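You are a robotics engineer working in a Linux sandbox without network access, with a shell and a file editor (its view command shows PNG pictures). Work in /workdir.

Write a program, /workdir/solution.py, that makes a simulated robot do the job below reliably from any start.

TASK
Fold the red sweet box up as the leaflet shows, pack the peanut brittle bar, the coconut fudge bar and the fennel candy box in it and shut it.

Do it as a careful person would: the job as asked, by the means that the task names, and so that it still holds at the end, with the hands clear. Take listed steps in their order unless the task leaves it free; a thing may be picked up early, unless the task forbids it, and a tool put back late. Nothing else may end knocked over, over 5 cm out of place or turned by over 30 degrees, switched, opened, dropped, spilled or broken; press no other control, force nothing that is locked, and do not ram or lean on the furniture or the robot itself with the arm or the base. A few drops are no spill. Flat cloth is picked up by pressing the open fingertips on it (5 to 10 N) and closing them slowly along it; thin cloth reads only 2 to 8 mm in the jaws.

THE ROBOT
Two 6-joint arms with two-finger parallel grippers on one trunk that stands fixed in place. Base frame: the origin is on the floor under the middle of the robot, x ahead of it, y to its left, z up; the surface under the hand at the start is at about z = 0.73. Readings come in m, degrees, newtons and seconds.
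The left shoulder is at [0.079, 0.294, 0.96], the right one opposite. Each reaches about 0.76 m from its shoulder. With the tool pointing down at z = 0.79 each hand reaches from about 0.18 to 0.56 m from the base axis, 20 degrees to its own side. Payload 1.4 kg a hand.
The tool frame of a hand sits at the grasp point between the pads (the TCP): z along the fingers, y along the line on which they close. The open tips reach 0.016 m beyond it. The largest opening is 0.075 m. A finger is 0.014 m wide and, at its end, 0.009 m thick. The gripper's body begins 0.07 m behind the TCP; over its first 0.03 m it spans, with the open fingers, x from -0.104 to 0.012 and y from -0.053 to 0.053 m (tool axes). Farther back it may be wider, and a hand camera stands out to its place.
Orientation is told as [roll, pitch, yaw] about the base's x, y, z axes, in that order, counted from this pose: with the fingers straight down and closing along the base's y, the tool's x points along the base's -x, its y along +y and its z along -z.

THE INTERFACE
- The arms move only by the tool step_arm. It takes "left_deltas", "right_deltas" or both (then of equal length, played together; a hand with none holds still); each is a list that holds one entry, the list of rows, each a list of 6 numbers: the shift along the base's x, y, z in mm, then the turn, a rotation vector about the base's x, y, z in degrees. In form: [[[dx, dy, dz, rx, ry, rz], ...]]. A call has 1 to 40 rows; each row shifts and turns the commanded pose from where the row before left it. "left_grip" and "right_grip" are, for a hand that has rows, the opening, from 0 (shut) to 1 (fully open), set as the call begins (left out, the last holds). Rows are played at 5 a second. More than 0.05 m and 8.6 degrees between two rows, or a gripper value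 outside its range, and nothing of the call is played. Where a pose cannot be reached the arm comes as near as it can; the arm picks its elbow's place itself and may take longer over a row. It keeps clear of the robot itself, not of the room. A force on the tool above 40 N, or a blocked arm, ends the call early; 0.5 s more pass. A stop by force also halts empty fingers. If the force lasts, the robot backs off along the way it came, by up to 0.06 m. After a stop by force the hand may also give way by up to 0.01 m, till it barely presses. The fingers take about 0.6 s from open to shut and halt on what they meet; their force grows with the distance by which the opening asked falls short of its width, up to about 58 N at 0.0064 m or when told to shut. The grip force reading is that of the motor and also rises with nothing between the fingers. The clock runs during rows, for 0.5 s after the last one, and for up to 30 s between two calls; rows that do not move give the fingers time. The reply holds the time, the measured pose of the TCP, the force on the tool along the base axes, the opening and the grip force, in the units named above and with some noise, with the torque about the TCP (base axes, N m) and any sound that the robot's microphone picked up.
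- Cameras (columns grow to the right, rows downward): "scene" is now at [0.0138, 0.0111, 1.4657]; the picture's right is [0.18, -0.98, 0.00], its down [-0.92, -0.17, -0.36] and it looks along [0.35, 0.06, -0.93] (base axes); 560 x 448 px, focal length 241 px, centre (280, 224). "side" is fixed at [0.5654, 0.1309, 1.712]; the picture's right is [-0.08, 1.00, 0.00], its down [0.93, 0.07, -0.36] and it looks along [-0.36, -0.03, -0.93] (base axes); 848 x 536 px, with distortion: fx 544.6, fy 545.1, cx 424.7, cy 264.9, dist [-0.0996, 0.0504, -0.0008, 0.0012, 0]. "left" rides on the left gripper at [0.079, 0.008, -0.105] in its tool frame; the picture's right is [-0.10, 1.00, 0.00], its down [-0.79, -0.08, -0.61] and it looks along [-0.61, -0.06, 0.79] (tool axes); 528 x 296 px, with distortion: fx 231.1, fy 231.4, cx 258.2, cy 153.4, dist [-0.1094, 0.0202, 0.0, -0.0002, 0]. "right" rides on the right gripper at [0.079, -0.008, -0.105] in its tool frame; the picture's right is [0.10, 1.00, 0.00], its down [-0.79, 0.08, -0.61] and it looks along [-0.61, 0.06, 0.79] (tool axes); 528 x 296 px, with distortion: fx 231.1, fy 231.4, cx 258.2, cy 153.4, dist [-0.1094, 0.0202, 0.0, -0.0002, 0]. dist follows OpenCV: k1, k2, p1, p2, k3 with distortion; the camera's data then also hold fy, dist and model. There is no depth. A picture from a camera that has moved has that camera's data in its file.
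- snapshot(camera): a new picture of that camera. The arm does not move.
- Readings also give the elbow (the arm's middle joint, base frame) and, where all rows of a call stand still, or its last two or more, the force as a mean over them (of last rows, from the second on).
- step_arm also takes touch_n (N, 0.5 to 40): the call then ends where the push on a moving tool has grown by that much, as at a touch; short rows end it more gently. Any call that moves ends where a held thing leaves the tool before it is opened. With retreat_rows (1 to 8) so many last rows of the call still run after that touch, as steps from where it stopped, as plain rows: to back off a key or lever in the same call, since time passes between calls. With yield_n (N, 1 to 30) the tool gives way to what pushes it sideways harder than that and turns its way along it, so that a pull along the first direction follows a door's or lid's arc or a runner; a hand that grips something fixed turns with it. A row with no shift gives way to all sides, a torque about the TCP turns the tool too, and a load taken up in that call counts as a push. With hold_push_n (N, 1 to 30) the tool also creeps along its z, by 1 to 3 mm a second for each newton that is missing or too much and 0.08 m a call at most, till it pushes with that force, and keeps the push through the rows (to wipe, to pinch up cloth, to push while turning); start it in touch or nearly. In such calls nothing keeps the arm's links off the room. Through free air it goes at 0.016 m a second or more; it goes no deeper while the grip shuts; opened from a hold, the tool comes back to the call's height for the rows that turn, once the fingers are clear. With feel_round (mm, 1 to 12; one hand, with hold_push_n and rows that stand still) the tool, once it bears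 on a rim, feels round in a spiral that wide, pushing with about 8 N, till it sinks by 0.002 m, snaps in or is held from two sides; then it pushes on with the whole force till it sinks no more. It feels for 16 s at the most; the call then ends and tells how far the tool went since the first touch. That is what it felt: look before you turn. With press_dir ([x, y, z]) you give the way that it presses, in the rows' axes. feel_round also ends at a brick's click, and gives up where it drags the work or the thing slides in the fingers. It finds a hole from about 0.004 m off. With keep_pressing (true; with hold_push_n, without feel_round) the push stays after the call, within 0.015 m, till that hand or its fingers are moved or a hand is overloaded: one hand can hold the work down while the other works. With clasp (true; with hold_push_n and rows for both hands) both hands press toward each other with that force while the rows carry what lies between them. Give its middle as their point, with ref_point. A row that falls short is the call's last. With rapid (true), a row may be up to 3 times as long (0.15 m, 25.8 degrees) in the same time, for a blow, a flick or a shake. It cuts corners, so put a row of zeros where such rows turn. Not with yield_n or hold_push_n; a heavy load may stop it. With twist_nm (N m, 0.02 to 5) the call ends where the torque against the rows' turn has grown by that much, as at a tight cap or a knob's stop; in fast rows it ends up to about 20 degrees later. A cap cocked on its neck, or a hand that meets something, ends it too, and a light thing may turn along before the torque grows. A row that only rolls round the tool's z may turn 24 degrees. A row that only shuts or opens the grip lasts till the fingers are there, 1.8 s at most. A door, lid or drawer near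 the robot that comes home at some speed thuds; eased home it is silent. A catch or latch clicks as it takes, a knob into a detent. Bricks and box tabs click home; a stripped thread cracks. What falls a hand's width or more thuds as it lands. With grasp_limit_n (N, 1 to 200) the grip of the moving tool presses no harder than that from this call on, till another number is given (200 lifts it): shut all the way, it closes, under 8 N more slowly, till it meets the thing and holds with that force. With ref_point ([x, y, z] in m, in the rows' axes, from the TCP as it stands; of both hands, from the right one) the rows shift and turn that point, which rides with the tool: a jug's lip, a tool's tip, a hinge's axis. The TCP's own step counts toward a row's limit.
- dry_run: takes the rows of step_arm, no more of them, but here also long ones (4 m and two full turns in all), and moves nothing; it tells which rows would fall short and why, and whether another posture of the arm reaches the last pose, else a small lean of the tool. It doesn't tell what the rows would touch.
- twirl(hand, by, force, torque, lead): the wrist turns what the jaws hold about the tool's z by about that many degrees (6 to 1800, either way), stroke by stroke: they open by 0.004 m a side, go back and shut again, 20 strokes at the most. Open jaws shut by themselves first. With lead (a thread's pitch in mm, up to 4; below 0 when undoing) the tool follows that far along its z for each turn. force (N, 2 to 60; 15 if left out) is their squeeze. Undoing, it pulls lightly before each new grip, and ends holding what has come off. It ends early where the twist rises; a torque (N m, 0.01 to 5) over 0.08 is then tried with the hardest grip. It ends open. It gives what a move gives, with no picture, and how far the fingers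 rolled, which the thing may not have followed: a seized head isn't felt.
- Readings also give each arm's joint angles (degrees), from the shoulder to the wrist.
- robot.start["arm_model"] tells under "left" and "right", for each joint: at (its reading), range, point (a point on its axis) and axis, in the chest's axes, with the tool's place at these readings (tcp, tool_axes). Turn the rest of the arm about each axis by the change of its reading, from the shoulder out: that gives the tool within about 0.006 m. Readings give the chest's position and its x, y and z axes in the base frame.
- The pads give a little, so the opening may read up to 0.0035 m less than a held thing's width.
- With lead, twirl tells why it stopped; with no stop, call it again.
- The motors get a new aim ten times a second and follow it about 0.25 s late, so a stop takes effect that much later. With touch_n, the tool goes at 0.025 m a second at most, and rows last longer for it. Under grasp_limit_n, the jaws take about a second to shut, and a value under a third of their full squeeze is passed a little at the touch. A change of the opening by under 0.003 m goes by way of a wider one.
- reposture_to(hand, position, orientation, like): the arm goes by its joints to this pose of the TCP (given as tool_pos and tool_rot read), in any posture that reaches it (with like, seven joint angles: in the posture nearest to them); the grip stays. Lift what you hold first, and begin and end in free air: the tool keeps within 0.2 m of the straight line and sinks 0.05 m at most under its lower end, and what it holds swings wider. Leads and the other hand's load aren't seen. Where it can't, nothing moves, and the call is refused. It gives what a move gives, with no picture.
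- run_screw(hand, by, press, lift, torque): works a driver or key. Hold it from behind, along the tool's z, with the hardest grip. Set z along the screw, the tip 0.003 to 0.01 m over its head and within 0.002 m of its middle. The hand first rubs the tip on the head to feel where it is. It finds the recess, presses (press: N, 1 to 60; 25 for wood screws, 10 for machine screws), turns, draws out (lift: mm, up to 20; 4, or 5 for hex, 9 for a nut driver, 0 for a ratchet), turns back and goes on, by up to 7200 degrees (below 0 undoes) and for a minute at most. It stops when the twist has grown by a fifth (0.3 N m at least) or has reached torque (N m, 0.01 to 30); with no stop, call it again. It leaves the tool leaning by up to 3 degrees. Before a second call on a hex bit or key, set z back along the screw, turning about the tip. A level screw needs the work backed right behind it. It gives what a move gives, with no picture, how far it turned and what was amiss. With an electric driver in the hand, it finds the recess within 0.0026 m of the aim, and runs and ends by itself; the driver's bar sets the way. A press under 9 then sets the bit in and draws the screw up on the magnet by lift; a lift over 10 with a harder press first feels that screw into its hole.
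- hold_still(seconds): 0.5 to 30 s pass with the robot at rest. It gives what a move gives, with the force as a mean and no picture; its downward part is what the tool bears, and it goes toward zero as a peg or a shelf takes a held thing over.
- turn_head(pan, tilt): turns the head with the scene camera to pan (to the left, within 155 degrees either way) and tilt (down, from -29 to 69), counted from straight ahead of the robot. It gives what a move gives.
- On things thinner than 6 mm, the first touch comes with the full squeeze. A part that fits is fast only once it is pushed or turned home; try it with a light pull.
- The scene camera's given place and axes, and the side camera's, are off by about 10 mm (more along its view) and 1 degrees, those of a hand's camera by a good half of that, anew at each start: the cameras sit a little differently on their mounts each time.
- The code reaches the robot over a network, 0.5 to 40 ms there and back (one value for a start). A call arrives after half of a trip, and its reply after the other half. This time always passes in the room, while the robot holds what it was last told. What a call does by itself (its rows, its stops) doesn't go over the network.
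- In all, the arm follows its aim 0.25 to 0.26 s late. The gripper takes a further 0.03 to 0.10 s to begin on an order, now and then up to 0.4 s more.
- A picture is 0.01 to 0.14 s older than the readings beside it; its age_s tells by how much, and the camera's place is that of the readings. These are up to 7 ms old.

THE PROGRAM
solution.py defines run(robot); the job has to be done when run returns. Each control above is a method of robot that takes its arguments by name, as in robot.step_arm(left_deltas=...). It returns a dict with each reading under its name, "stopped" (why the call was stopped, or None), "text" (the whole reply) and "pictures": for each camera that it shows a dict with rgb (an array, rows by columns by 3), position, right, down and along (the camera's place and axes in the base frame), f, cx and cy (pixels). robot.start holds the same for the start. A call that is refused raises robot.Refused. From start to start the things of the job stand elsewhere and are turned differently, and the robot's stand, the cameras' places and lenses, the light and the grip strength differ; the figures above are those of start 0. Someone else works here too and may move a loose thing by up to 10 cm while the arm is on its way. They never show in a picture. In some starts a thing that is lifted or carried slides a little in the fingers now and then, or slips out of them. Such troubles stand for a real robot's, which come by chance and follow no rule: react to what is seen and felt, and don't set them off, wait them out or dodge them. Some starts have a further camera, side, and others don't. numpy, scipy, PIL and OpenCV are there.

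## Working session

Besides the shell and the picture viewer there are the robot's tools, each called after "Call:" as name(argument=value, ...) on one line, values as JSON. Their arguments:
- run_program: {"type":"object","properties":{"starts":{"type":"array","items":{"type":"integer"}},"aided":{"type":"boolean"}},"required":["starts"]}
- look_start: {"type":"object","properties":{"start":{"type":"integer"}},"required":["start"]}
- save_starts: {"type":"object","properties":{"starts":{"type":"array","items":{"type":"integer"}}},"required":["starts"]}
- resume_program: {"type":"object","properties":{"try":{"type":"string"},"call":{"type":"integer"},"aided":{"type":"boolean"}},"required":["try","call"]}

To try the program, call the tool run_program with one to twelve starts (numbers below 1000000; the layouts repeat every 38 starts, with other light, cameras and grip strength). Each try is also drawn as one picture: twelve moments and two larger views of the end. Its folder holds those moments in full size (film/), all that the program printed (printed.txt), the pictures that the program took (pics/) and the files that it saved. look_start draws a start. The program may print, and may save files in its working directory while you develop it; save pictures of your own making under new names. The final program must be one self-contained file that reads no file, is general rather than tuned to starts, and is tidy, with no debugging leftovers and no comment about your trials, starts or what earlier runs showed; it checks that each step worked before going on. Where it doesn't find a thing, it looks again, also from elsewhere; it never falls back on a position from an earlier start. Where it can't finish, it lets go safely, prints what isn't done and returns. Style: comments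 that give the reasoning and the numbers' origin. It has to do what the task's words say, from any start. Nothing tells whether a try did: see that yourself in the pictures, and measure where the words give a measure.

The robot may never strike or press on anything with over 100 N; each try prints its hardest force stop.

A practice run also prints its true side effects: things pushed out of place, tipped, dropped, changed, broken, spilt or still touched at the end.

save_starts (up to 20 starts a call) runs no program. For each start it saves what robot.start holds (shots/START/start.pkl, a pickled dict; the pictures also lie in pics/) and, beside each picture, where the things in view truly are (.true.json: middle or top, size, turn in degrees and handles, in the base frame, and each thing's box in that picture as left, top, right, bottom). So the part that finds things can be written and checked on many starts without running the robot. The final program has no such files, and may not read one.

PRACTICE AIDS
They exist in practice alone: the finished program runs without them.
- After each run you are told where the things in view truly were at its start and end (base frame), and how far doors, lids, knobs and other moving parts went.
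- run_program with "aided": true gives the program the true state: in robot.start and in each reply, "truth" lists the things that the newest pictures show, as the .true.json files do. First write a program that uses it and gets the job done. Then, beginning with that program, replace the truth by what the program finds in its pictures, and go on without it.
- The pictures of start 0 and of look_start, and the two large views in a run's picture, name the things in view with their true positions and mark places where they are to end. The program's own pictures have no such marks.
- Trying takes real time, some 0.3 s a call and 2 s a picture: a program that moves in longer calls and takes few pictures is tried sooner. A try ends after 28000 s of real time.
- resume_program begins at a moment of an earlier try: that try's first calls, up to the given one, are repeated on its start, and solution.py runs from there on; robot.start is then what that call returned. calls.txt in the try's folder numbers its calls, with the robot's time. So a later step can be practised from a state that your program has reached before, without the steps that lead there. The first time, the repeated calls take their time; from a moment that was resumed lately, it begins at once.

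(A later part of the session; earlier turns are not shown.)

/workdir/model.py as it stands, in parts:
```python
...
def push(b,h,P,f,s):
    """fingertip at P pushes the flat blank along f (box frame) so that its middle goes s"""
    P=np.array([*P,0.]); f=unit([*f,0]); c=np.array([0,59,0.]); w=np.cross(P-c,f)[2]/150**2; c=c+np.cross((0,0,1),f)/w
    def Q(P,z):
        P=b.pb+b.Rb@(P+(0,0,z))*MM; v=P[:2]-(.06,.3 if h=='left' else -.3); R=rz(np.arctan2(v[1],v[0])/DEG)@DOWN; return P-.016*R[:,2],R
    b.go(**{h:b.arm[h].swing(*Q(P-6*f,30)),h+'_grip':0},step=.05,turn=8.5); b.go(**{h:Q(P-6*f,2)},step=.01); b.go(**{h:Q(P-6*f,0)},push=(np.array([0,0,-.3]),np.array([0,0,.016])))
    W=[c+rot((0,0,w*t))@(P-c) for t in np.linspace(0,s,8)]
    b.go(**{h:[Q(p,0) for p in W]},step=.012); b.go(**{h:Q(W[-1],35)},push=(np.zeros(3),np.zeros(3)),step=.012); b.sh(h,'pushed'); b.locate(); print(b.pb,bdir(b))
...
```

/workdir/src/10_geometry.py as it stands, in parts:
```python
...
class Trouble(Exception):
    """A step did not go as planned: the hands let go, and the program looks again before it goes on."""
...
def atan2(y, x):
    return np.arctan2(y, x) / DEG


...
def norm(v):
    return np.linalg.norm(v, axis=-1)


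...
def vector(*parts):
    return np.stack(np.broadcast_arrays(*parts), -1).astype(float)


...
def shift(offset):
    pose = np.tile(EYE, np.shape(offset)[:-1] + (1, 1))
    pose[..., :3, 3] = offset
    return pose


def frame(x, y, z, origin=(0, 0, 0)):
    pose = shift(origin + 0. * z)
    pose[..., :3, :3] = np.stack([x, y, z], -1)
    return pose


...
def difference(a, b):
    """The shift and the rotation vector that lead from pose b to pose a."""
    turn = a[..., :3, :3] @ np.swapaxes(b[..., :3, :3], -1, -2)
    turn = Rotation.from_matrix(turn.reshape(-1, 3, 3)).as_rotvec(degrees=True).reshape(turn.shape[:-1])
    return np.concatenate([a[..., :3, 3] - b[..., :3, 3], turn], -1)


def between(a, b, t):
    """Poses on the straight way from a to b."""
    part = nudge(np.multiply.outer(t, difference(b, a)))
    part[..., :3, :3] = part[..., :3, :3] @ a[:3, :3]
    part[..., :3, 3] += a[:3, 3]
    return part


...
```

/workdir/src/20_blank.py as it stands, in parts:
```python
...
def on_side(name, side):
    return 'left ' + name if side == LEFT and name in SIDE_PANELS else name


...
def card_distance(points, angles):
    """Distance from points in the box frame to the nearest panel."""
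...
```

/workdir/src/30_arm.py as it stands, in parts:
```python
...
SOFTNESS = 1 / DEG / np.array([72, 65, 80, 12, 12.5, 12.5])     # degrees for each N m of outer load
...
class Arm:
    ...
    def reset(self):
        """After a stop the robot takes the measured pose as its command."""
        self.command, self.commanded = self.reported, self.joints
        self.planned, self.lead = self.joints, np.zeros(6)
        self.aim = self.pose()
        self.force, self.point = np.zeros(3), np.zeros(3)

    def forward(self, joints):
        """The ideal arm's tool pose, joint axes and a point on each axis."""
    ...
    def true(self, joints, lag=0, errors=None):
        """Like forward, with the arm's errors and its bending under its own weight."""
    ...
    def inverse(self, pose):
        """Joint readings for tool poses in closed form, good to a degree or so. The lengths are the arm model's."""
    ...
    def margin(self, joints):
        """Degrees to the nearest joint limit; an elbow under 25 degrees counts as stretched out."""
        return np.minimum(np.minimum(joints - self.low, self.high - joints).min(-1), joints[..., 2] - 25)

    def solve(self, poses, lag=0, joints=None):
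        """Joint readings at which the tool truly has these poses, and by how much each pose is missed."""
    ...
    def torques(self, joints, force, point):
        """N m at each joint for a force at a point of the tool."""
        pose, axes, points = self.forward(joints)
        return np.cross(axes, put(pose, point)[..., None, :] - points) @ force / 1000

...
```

View /workdir/v/m.png

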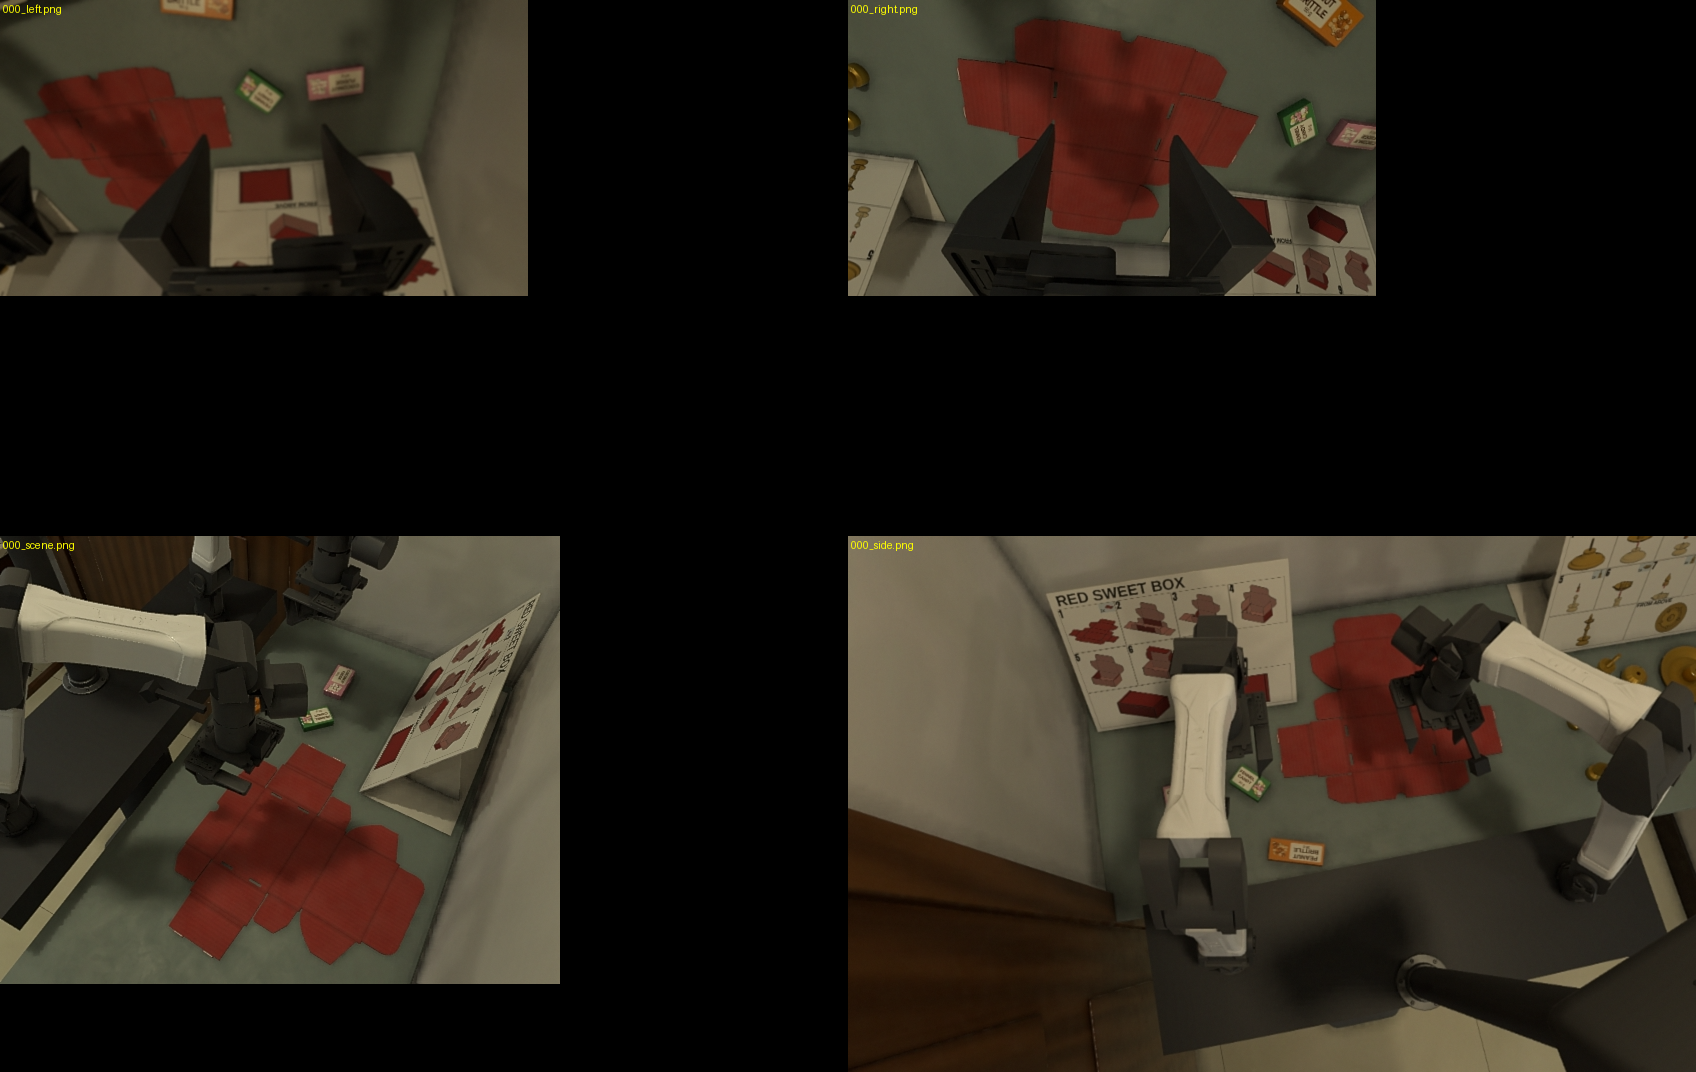

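```bash
cd /workdir; python3 - <<'E'
import pickle,numpy as np
from scipy.spatial.transform import Rotation as Rot
np.set_printoptions(precision=3,suppress=True,linewidth=190)
S=set()
for s in range(38):
    d=pickle.load(open(f'shots/{s}/start.pkl','rb'))
    for h in ('left','right'):
        p=d['pictures'][h]; R=Rot.from_euler('xyz',d[h+'_tool_rot'],degrees=True).as_matrix()@np.diag([-1.,1,-1])
        S.add((h,p['rgb'].shape,p['f'],p['fy'],p['cx'],p['cy'],tuple(p['dist']),p['model']))
        if s%6==0: print(s,h,R.T@(p['position']-d[h+'_tool_pos']),R.T@p['along'],d[h+'_tool_pos'],d[h+'_tool_rot'],d[h+'_gripper_width'])
print(S)
E
cat runs/086_start3/calls.txt | tail -5; cat t12.py | head -40; grep -h "STOPPED\|NOTE" runs/0[5-8]*/printed.txt | cut -c1-260 | sort | uniq | head -30
```

```text
0 left [ 0.078  0.008 -0.104] [-0.61 -0.06  0.79] [0.3488, 0.188, 0.9422] [0.2, -0.6, -0.2] 0.0751
0 right [ 0.08  -0.008 -0.105] [-0.61   0.058  0.791] [0.3132, -0.1196, 0.9937] [0.0, -0.6, 0.1] 0.0752
6 left [ 0.077  0.009 -0.104] [-0.608 -0.059  0.791] [0.2974, 0.1529, 0.9788] [-0.6, -0.7, -0.3] 0.0753
6 right [ 0.079 -0.008 -0.105] [-0.61   0.061  0.79 ] [0.3078, -0.1311, 1.0107] [-0.1, -0.3, 0.2] 0.0747
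12 left [ 0.08   0.008 -0.104] [-0.609 -0.061  0.791] [0.2775, 0.2829, 1.0112] [0.6, -0.3, 0.0] 0.0748
12 right [ 0.079 -0.008 -0.105] [-0.609  0.058  0.791] [0.2733, 0.0076, 0.9428] [0.2, -0.4, 0.2] 0.0749
18 left [ 0.078  0.009 -0.104] [-0.609 -0.059  0.791] [0.3401, 0.2026, 0.941] [0.6, -0.2, -0.2] 0.0752
18 right [ 0.08  -0.008 -0.105] [-0.61  0.06  0.79] [0.3124, -0.1148, 0.9423] [0.5, 0.0, 0.2] 0.0752
24 left [ 0.08   0.008 -0.104] [-0.609 -0.059  0.791] [0.3043, 0.1397, 0.9904] [0.3, -0.3, -0.3] 0.0748
24 right [ 0.079 -0.007 -0.105] [-0.609  0.06   0.791] [0.296, -0.1536, 1.0076] [0.5, 0.0, 0.0] 0.0749
30 left [ 0.08   0.006 -0.104] [-0.611 -0.06   0.79 ] [0.3571, 0.2268, 0.942] [-0.4, -0.1, -0.1] 0.0748
30 right [ 0.079 -0.007 -0.105] [-0.61   0.059  0.79 ] [0.265, -0.0695, 0.9706] [-0.1, -0.5, 0.2] 0.075
36 left [ 0.08   0.007 -0.104] [-0.609 -0.058  0.791] [0.3573, 0.166, 0.9425] [-0.8, -0.4, -0.3] 0.0748
36 right [ 0.079 -0.008 -0.105] [-0.61   0.061  0.79 ] [0.3164, -0.1033, 0.9426] [0.5, -0.1, 0.2] 0.075
{('left', (296, 528, 3), 231.1, 231.4, 258.2, 153.4, (np.float64(-0.1094), np.float64(0.0202), np.float64(0.0), np.float64(-0.0002), np.float64(0.0)), 'radial'), ('right', (296, 528, 3), 231.1, 231.4, 258.2, 153.4, (np.float64(-0.1094), np.float64(0.0202), np.float64(0.0), np.float64(-0.0002), np.float64(0.0)), 'radial')}
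354 664.4 s hold_still
355 666.0 s step_arm
356 676.6 s hold_still
357 676.6 s snapshot
358 676.7 s snapshot
from t8 import *
import sys
D=pickle.load(open('v/cal.pkl','rb'))
def rvs(v): return Rot.from_rotvec(v).as_matrix()
def fks(K,q):
    n=len(q);R=np.tile(np.eye(3),(n,1,1));t=np.zeros((n,3));A=[];P=[]
    for i in range(6):
        A.append(R@K.ax[i]);P.append(R@K.pt[i]+t); r=rvs(K.ax[i]*(q[:,i,None]-K.at[i]))
        t=t+np.einsum('nij,nj->ni',R,K.pt[i]-r@K.pt[i]);R=R@r
    return R@K.tcp+t,R@K.R,np.stack(A,1),np.stack(P,1)
def grav(K,q):
    p,R,A,P=fks(K,q)
    c=[(P[:,1]+P[:,2])/2,(P[:,2]+P[:,3])/2,(P[:,3]+P[:,4])/2,P[:,5],p-R[:,:,2]*.1]; m=[1.4,1.0,.5,.4,.6]
    return np.array([sum(m[j]*9.81*-np.cross(A[:,i],c[j]-P[:,i])[:,2] for j in range(max(0,i-1),5)) for i in range(6)]).T
S=[]
for (st,h),(m,Rm,pm,rec) in D.items():
    K=Kin(m); q=np.array([r['q'] for r in rec]); pr=np.array([r['pr'] for r in rec]); Rr=np.array([r['Rr'] for r in rec])
    p,R,A,P=fks(K,q); e=pr-p; 
    J=np.concatenate([np.cross(A,p[:,None]-P).transpose(0,2,1)/.0001,A.transpose(0,2,1)/.0005,np.tile(np.eye(6)/.0005,(len(q),1,1))],1)
    y=np.c_[(e-e.mean(0))/.0001,Rot.from_matrix(Rr@R.transpose(0,2,1)).as_rotvec()/.0005,np.zeros((len(q),6))]
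    q=q+np.array([np.linalg.lstsq(a,b,rcond=None)[0] for a,b in zip(J,y)])
    Rt=np.array([r['Rc'] for r in rec])@Rm.T; pt=np.array([r['pc'] for r in rec])-Rt@pm
    qp=np.r_[[K.at],q[:-1]]
    S.append(dict(st=st,h=h,K=K,q=q,lag=q-np.array([r['qc'] for r in rec]),tau=grav(K,q),Rt=Rt,pt=pt,sg=np.array([1,1,1,1,1,1]),dir=np.sign(q-qp)))
G={'dq':6,'base_r':3,'base_t':3,'tool_r':3,'tool_t':3,'flex':6,'lash':6,'lag':6,'lagl':6,'gain':6,'len':2,'dir':6,'w':3,'mix':6}
def pred(s,x):
    g=lambda k:x.get(k,np.zeros(G[k])); K=s['K']
    q=s['q']+g('dq')+g('flex')*s['tau']+g('lash')*np.tanh(s['tau']/.05)+g('lag')*np.tanh(s['lag']/.003)+g('lagl')*s['lag']*57.3+g('gain')*(s['q']-np.radians([30,35,90,50,90,0]))+g('dir')*s['dir']+np.r_[0,0,0,g('w')]+g('mix')*np.tanh((s['tau']+s['lag']*np.array([80,80,80,10,10,10]))/.1)
    p,R,A,P=fks(K,q); p=p+g('len')[0]*(P[:,2]-P[:,1])+g('len')[1]*(P[:,3]-P[:,2])
    b=P[0,0]; B=rv(g('base_r')); p=b+(p-b)@B.T+g('base_t'); R=B@R
    return p+R@g('tool_t'),R@rv(g('tool_r'))
class O: pass
def gn(f,n):
    x=np.zeros(n)
    for it in range(3):
        r=f(x); J=np.array([(f(x+1e-5*e)-r)/1e-5 for e in np.eye(n)]).T; w=np.ones(len(r))
        for k in range(8):
            d=-np.linalg.solve(J.T@(J*w[:,None]),J.T@(w*r)); w=1/(1+((r+J@d)/1.)**2); w[-n:]=1
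        x=x+d
    o=O(); o.x=x; o.fun=f(x); return o
NOTE 125 {'the left forearm leant on something, up to 11 N': ''}
NOTE 126 {'the left forearm leant on something, up to 12 N': ''}
NOTE 175 {'left hand out of reach, approached as far as the arm can': 'row 1 (row 1: joint 6 at its end (1 is at the shoulder); short by 0.041 m and 6.0 degrees)'}
NOTE 179 {'heard': 'click, click'}
NOTE 179 {'left hand out of reach, approached as far as the arm can': 'row 1 (row 1: joint 6 at its end (1 is at the shoulder); short by 0.014 m and 4.0 degrees)'}
NOTE 184 {'left hand out of reach, approached as far as the arm can': 'row 1 (row 1: joint 6 at its end (1 is at the shoulder); short by 0.038 m and 6.0 degrees)'}
NOTE 197 {'left hand out of reach, approached as far as the arm can': 'row 2 (row 2: the arm would meet the other arm; short by 0.008 m and 2.0 degrees)'}
NOTE 199 {'left hand out of reach, approached as far as the arm can': 'row 1 (row 1: the arm would meet the other arm; short by 0.009 m and 2.0 degrees)'}
NOTE 201 {'left hand out of reach, approached as far as the arm can': "row 3 (row 3: the arm would meet the robot's body; short by 0.004 m and 0.0 degrees)"}
NOTE 223 {'left hand out of reach, approached as far as the arm can': 'row 1 (row 1: the arm would meet the other arm; short by 0.022 m and 3.0 degrees)'}
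NOTE 224 {'left hand out of reach, approached as far as the arm can': 'row 1 (row 1: the arm would meet the other arm; short by 0.02 m and 1.0 degrees)'}
NOTE 230 {'left hand out of reach, approached as far as the arm can': 'row 1 (row 1: the arm would meet the other arm; short by 0.009 m and 1.0 degrees)'}
NOTE 230 {'left hand out of reach, approached as far as the arm can': 'row 19 (row 19: the arm would meet the other arm; short by 0.009 m and 3.0 degrees)'}
NOTE 231 {'left hand out of reach, approached as far as the arm can': 'row 1 (row 1: the arm would meet the other arm; short by 0.021 m and 1.0 degrees)'}
NOTE 232 {'left hand out of reach, approached as far as the arm can': 'row 1 (row 1: the arm would meet the other arm; short by 0.009 m and 1.0 degrees)'}
NOTE 240 {'left hand out of reach, approached as far as the arm can': 'row 1 (row 1: the arm would meet the other arm; short by 0.013 m and 2.0 degrees)'}
NOTE 242 {'left hand out of reach, approached as far as the arm can': 'row 1 (row 1: the arm would meet the other arm; short by 0.01 m and 3.0 degrees)'}
NOTE 244 {'left hand out of reach, approached as far as the arm can': 'row 1 (row 1: the arm would meet the other arm; short by 0.036 m and 1.0 degrees)'}
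NOTE 278 {'heard': 'click, click'}
NOTE 51 {'right hand out of reach, approached as far as the arm can': "row 1 (row 1: the arm would meet the robot's body; short by 0.022 m and 5.0 degrees)"}
NOTE 69 {'the right forearm leant on something, up to 5 N': ''}
NOTE 82 {'left hand out of reach, approached as far as the arm can': 'row 20 (row 20: joint 4 at its end (1 is at the shoulder); short by 0.016 m and 4.0 degrees)'}
STOPPED 139 stopped in row 5 (right hand): the held thing left the tool; the commanded pose is now the measured one
STOPPED 142 stopped in row 5 (right hand): the held thing left the tool; the commanded pose is now the measured one
STOPPED 153 stopped in row 2 (right hand): the held thing left the tool; the commanded pose is now the measured one
STOPPED 163 stopped in row 3 (right hand): the held thing left the tool; the commanded pose is now the measured one
STOPPED 167 stopped in row 3 (right hand): the held thing left the tool; the commanded pose is now the measured one
STOPPED 168 stopped in row 3 (right hand): the force on the tool passed its limit at 44 N (the readings are from after the stop); the commanded pose is now the measured one
STOPPED 168 stopped in row 4 (right hand): the held thing left the tool; the commanded pose is now the measured one
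STOPPED 173 stopped in row 3 (right hand): the held thing left the tool; the commanded pose is now the measured one
```

```bash
cd /workdir; cat > src/40_hand.py <<'E'
# ---------------------------------------------------------------------------------------------------- the hands

TIP = np.array([0, 0, 16.])         # middle of the fingertips, in the tool frame
DOWN = frame(-Y, -X, -Z)            # in the box frame: fingers down, closing along x, the camera toward the front
FLIP = np.diag([1., -1, 1, 1])      # keeps a mirrored tool frame right-handed
OPEN = 75


def finger_points(spacing):
    """Points on the finger at +y when the jaws are shut: a blunt tip, and a gusset that grows toward the tool's -x."""
    zs, backs, thicknesses = np.transpose([(-55, -65, 19), (-40, -52, 19), (-26, -41, 13), (-13, -30, 9),
                                           (0, -19, 9), (8, -11, 9), (16, -5, 9)])
    return np.array([(x, y, z) for z in np.arange(16, -56, -spacing)
                     for back in [np.interp(z, zs, backs)] for x in np.linspace(back, 6, 2 + int((6 - back) / spacing / 2))
                     for y in (0, np.interp(z, zs, thicknesses))])


def block(low, high, spacing):
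    """Points on the surface of a cuboid."""
    axes = [np.linspace(a, b, 2 + int((b - a) / spacing)) for a, b in zip(low, high)]
    points = vector(*np.meshgrid(*axes)).reshape(-1, 3)
    return points[((points == low) | (points == high)).any(1)]


FINGER = finger_points(9)
BODY = block((-104, -53, -100), (12, 53, -70), 22)
WRIST = block((-80, -36, -190), (-10, 36, -125), 40)
CAMERA = put(shift(vector(79, 0, -105)) @ ry(-37.6), block((-21, -21, -25), (21, 21, 0), 30))
BALLS = np.array([(-45, 0, -85, 58), (-45, 0, -125, 52), (-44, 0, -166, 52), (75, 0, -115, 28),
                  (0, 0, 5, 12), (-25, 0, -40, 35)], float)         # the hand in rough: centres and radii


def hand_parts(width):
    finger = FINGER + Y * width / 2
    return [finger, finger * (1, -1, 1), BODY, WRIST, CAMERA]


def tilted(lean, pitch, yaw=0):
    """Tool axes in the box frame: its body leans toward +x and pitches to the front; at yaw 90 the camera is at +x."""
    return ry(lean) @ rx(pitch) @ rz(yaw) @ DOWN


def at(place, turn, point=TIP):
    """The pose with these axes that has a point of the tool at the place."""
    return shift(np.asarray(place, float)) @ turn @ shift(-np.asarray(point, float))


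def moved(pose, offset):
    return shift(np.asarray(offset, float)) @ pose


def backed(pose, distance):
    return pose @ shift(-distance * Z)


def ramp(a, b, count):
    """Evenly spaced values after a, up to b."""
    return np.linspace(a, b, count + 1)[1:]


class Hand(Arm):
    """go and travel take world poses; move and approach take poses in the box frame, mirrored for the left hand."""

    def __init__(self, job, side):
        super().__init__(side, job.robot.start)
        self.job, self.mirror = job, np.diag([side, 1., 1, 1])
        self.flip = EYE if side == RIGHT else FLIP
        self.mount = inv(self.reported) @ camera_pose(job.robot.start['pictures'][self.name])
        self.load = np.zeros((0, 3))                # points of a sweet in the jaws
        self.holding = False                        # whether it holds the box for the other hand

    @property
    def other(self):
        return self.job.hands[-self.side]

    @property
    def angles(self):
        """The box's fold angles as this hand sees them: its own side is the right one."""
        swap = {on_side(name, a): on_side(name, a * self.side) for name in SIDE_PANELS for a in (RIGHT, LEFT)}
        return {name: self.job.angles[swap.get(name, name)] for name in NAMES}

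    def expect(self, angles):
        self.job.expect({on_side(name, self.side): angle for name, angle in angles.items()})

    def world(self, poses, box=None):
        return (self.job.box if box is None else box) @ self.mirror @ poses @ self.flip

    def local(self, poses):
        return self.mirror @ inv(self.job.box) @ poses @ self.flip

    def here(self):
        return self.local(self.pose())

    def there(self):
        return self.local(self.aim)

    def go(self, *poses, grip=None, squeeze=200, force=None, point=TIP, step=30, turn=7, wait=0):
        """Move in straight lines through the poses, by at most step mm and turn degrees a row.

        force is what the given point of the tool presses with at the end; a plain number presses down.
        """
        way, last = [], self.aim
        for pose in np.concatenate([np.reshape(part, (-1, 4, 4)) for part in poses or [last]]):
            change = difference(pose, last)
            way += list(between(last, pose, ramp(0, 1, 1 + int(max(norm(change[:3]) / step, norm(change[3:]) / turn)))))
            last = pose
        if force is None:
            force, point = self.force, self.point
        force = -force * Z if np.isscalar(force) else force
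        way += [last] * (int(norm(force - self.force) / 4) - len(way))      # a quicker rise trips the force stop
        extras = {} if grip is None else {self.name + '_grip': min(grip / OPEN, 1), 'grasp_limit_n': squeeze}
        rows = np.vstack([self.rows(np.array(way), force, np.asarray(point, float)), np.zeros((wait, 6))])
        for first in range(0, len(rows), 40):
            reply = self.job.call('step_arm', **{self.name + '_deltas': [rows[first:first + 40].tolist()]}, **extras)
            if any('out of reach' in key for key in reply):
                self.reset()
                raise Trouble(f'the {self.name} hand fell short')
            if reply['stopped']:
                # Card that slides off a fingertip stops a call too. That is harmless, but both arms go slack.
                holder = self.other.aim, self.other.force, self.other.point
                self.reset()
                self.other.reset()
                if 'left the tool' not in reply['stopped']:
                    raise Trouble(reply['stopped'])
                if self.other.holding:
                    self.other.go(holder[0], force=holder[1], point=holder[2])
                nearest = norm(difference(np.array(way), self.aim) * (1, 1, 1, 3, 3, 3)).argmin()
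                return self.go(way[nearest:], grip=grip, squeeze=squeeze, force=force, point=point, step=step, wait=wait)
        return reply

    def move(self, *poses, force=None, point=TIP, **options):
        if force is not None and not np.isscalar(force):
            force = (self.job.box @ self.mirror)[:3, :3] @ force
        return self.go(*map(self.world, poses), force=force, point=put(self.flip, np.asarray(point, float)), **options)

    def insist(self, point, direction, most=8):
        """Push harder along a direction of the box frame until the point has got to its aim. Returns the push."""
        way = (self.job.box @ self.mirror)[:3, :3] @ direction
        point = put(self.flip, np.asarray(point, float))
        for _ in range(3):
            short = (put(self.aim, point) - put(self.pose(), point)) @ way
            softness = 1000 * DEG * SOFTNESS @ self.torques(self.joints, way, point) ** 2       # mm for each N
            force = self.force + way * short / softness
            if abs(short) < 2.5 or norm(force) > most:
                break
            self.go(force=force, point=point)
        return self.force @ way

    # ---- keeping clear

    def links(self, joints):
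        """Points along the arm's middle line, from the elbow to the gripper's body."""
        pose, _, points = self.forward(joints)
        nodes = np.stack([points[..., 2, :], points[..., 3, :], put(pose, BALLS[2, :3]), put(pose, BALLS[0, :3])], -2)
        shares = np.array([np.interp((0, .25, .5, .75, 1, 1.5, 2, 2.5, 3), range(4), row) for row in np.eye(4)]).T
        return shares @ nodes

    def points(self, poses, width):
        return put(poses, np.vstack([*hand_parts(width), self.load]))

    def elbow_room(self, poses):
        """Distance of the hand from the room's things and from the beam that the arms stand on."""
        centres, radii = put(poses, BALLS[:, :3]), BALLS[:, 3]
        beyond = np.maximum((-1000, -420, 95) - centres, centres - (165, 420, 170))     # where the robot refuses to go
        beam = norm(np.maximum(beyond, 0)) + np.minimum(beyond.max(-1), 0) - radii
        return np.minimum(beam, self.job.room.clearance(centres) - radii).min(-1)

    def ease(self, poses):
        """How comfortably the hand has each pose: degrees to a joint's limit, or half the mm to an obstacle."""
        return np.minimum(self.margin(self.inverse(poses)), self.elbow_room(poses) / 2)

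    def clearances(self, joints, width):
        """Distances from the table, the card, the other hand, the room and the other arm, and what is wanted of each."""
        poses = self.true(joints)[0]
        points = self.points(poses, width)
        other = self.other
        hand = cKDTree(other.points(other.pose(), other.width)).query(points, distance_upper_bound=60)[0]
        # The robot itself stops an arm whose middle line comes within 160 mm of the other's.
        arm = cKDTree(other.links(other.joints)).query(self.links(joints))[0] - 160
        found = vector(points[..., 2].min(-1), self.job.card_distance(points).min(-1), np.minimum(hand.min(-1), 60),
                       self.elbow_room(poses), arm.min(-1))
        return found, np.array([45, 22, 30, 15, 12])

    def travel(self, pose, grip=None):
        """Go to a pose through free air, by the joints; where the direct way is not clear, round by sampled points."""
        goal, miss = self.solve(pose)
        if miss > 10:
            raise Trouble(f'the {self.name} arm cannot reach')
        width, ends = self.width if grip is None else grip, np.array([self.planned, goal])
        at_ends, wanted = self.clearances(ends, width)
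        best, options = (-np.inf, None), [ends]
        for attempt in range(12):
            for nodes in options:
                counts = 1 + (np.abs(np.diff(nodes, axis=0)).max(-1) / 4).astype(int)
                path = np.vstack([ramp(a, b, count) for a, b, count in zip(nodes, nodes[1:], counts)])
                tips = put(self.forward(np.vstack([ends[0], path]))[0], TIP)
                gone = np.cumsum(norm(np.diff(tips, axis=0)))[:, None]
                # Near its ends a way may be as tight as they are.
                needed = np.minimum(wanted, np.minimum(at_ends[0] + .25 * gone, at_ends[1] + .25 * (gone[-1] - gone)))
                score = min((self.clearances(path, width)[0] - needed).min(), -2) - len(path) / 50
                best = max(best, (score, path), key=lambda option: option[0])
            if best[0] > -4 - attempt / 2:
                return self.go(self.true(best[1])[0], grip=grip, force=0, step=50, turn=8.5)
            options = [np.vstack([ends[0], *self.detours(pose, 40 + 15 * attempt), goal]) for _ in range(10)]
        raise Trouble(f'the {self.name} hand finds no clear way')

    def detours(self, pose, size):
        """One or two random sets of joint angles above the ends of a way."""
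        rng, ends = self.job.rng, (self.aim, pose)
        if rng.random() < .4:
            ends = [self.true((self.planned + self.inverse(pose)) / 2)[0]]
        for end in ends:
            via = moved(backed(end, rng.uniform(0, size)), rng.normal(0, size / 3, 3) + Z * rng.uniform(0, size))
            yield np.clip(self.inverse(via), np.maximum(self.low + 3, (-180, -90, 25, -90, 0, -120)), self.high - 3)

    def approach(self, pose, grip=None):
        self.travel(self.world(pose), grip)

    def upright(self, places, tilt=0, yaw=0):
        """World poses with the fingertips at the places, the camera toward the shoulder and the fingers tilted outward."""
        away = places - self.points_on_axes[0]
        return at(places, rz(atan2(away[..., 1], away[..., 0])) @ ry(180 - tilt) @ rz(yaw))

    def park(self):
        """Get out of the other hand's way."""
        place = vector(290, -330 * self.side, 190)
        if norm(put(self.aim, TIP) - place) > 20:
            self.travel(self.upright(place))
E
sed -i 's/self\.points_on_axes\[0\]/self.pivots[0]/' src/40_hand.py
sed -i 's/self\.points\b/self.pivots/g' src/30_arm.py; grep -n "pivots" src/30_arm.py
```

```text
27:        self.pivots = 1000 * np.array(model['point'])[self.live] + chest
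28:        self.twists = np.array([twist(axis, point) for axis, point in zip(self.axes, self.pivots)])
61:        points = dot(links[..., :3, :3], self.pivots[:, None]) + links[..., :3, 3]
75:        shoulder = shift(self.pivots[0]) @ nudge(errors[..., 6:12]) @ shift(-self.pivots[0])
84:        wrist = put(pose, np.array([-44, 0, -166.3])) - self.errors[6:9] - (*self.pivots[0, :2], self.pivots[1, 2])
```

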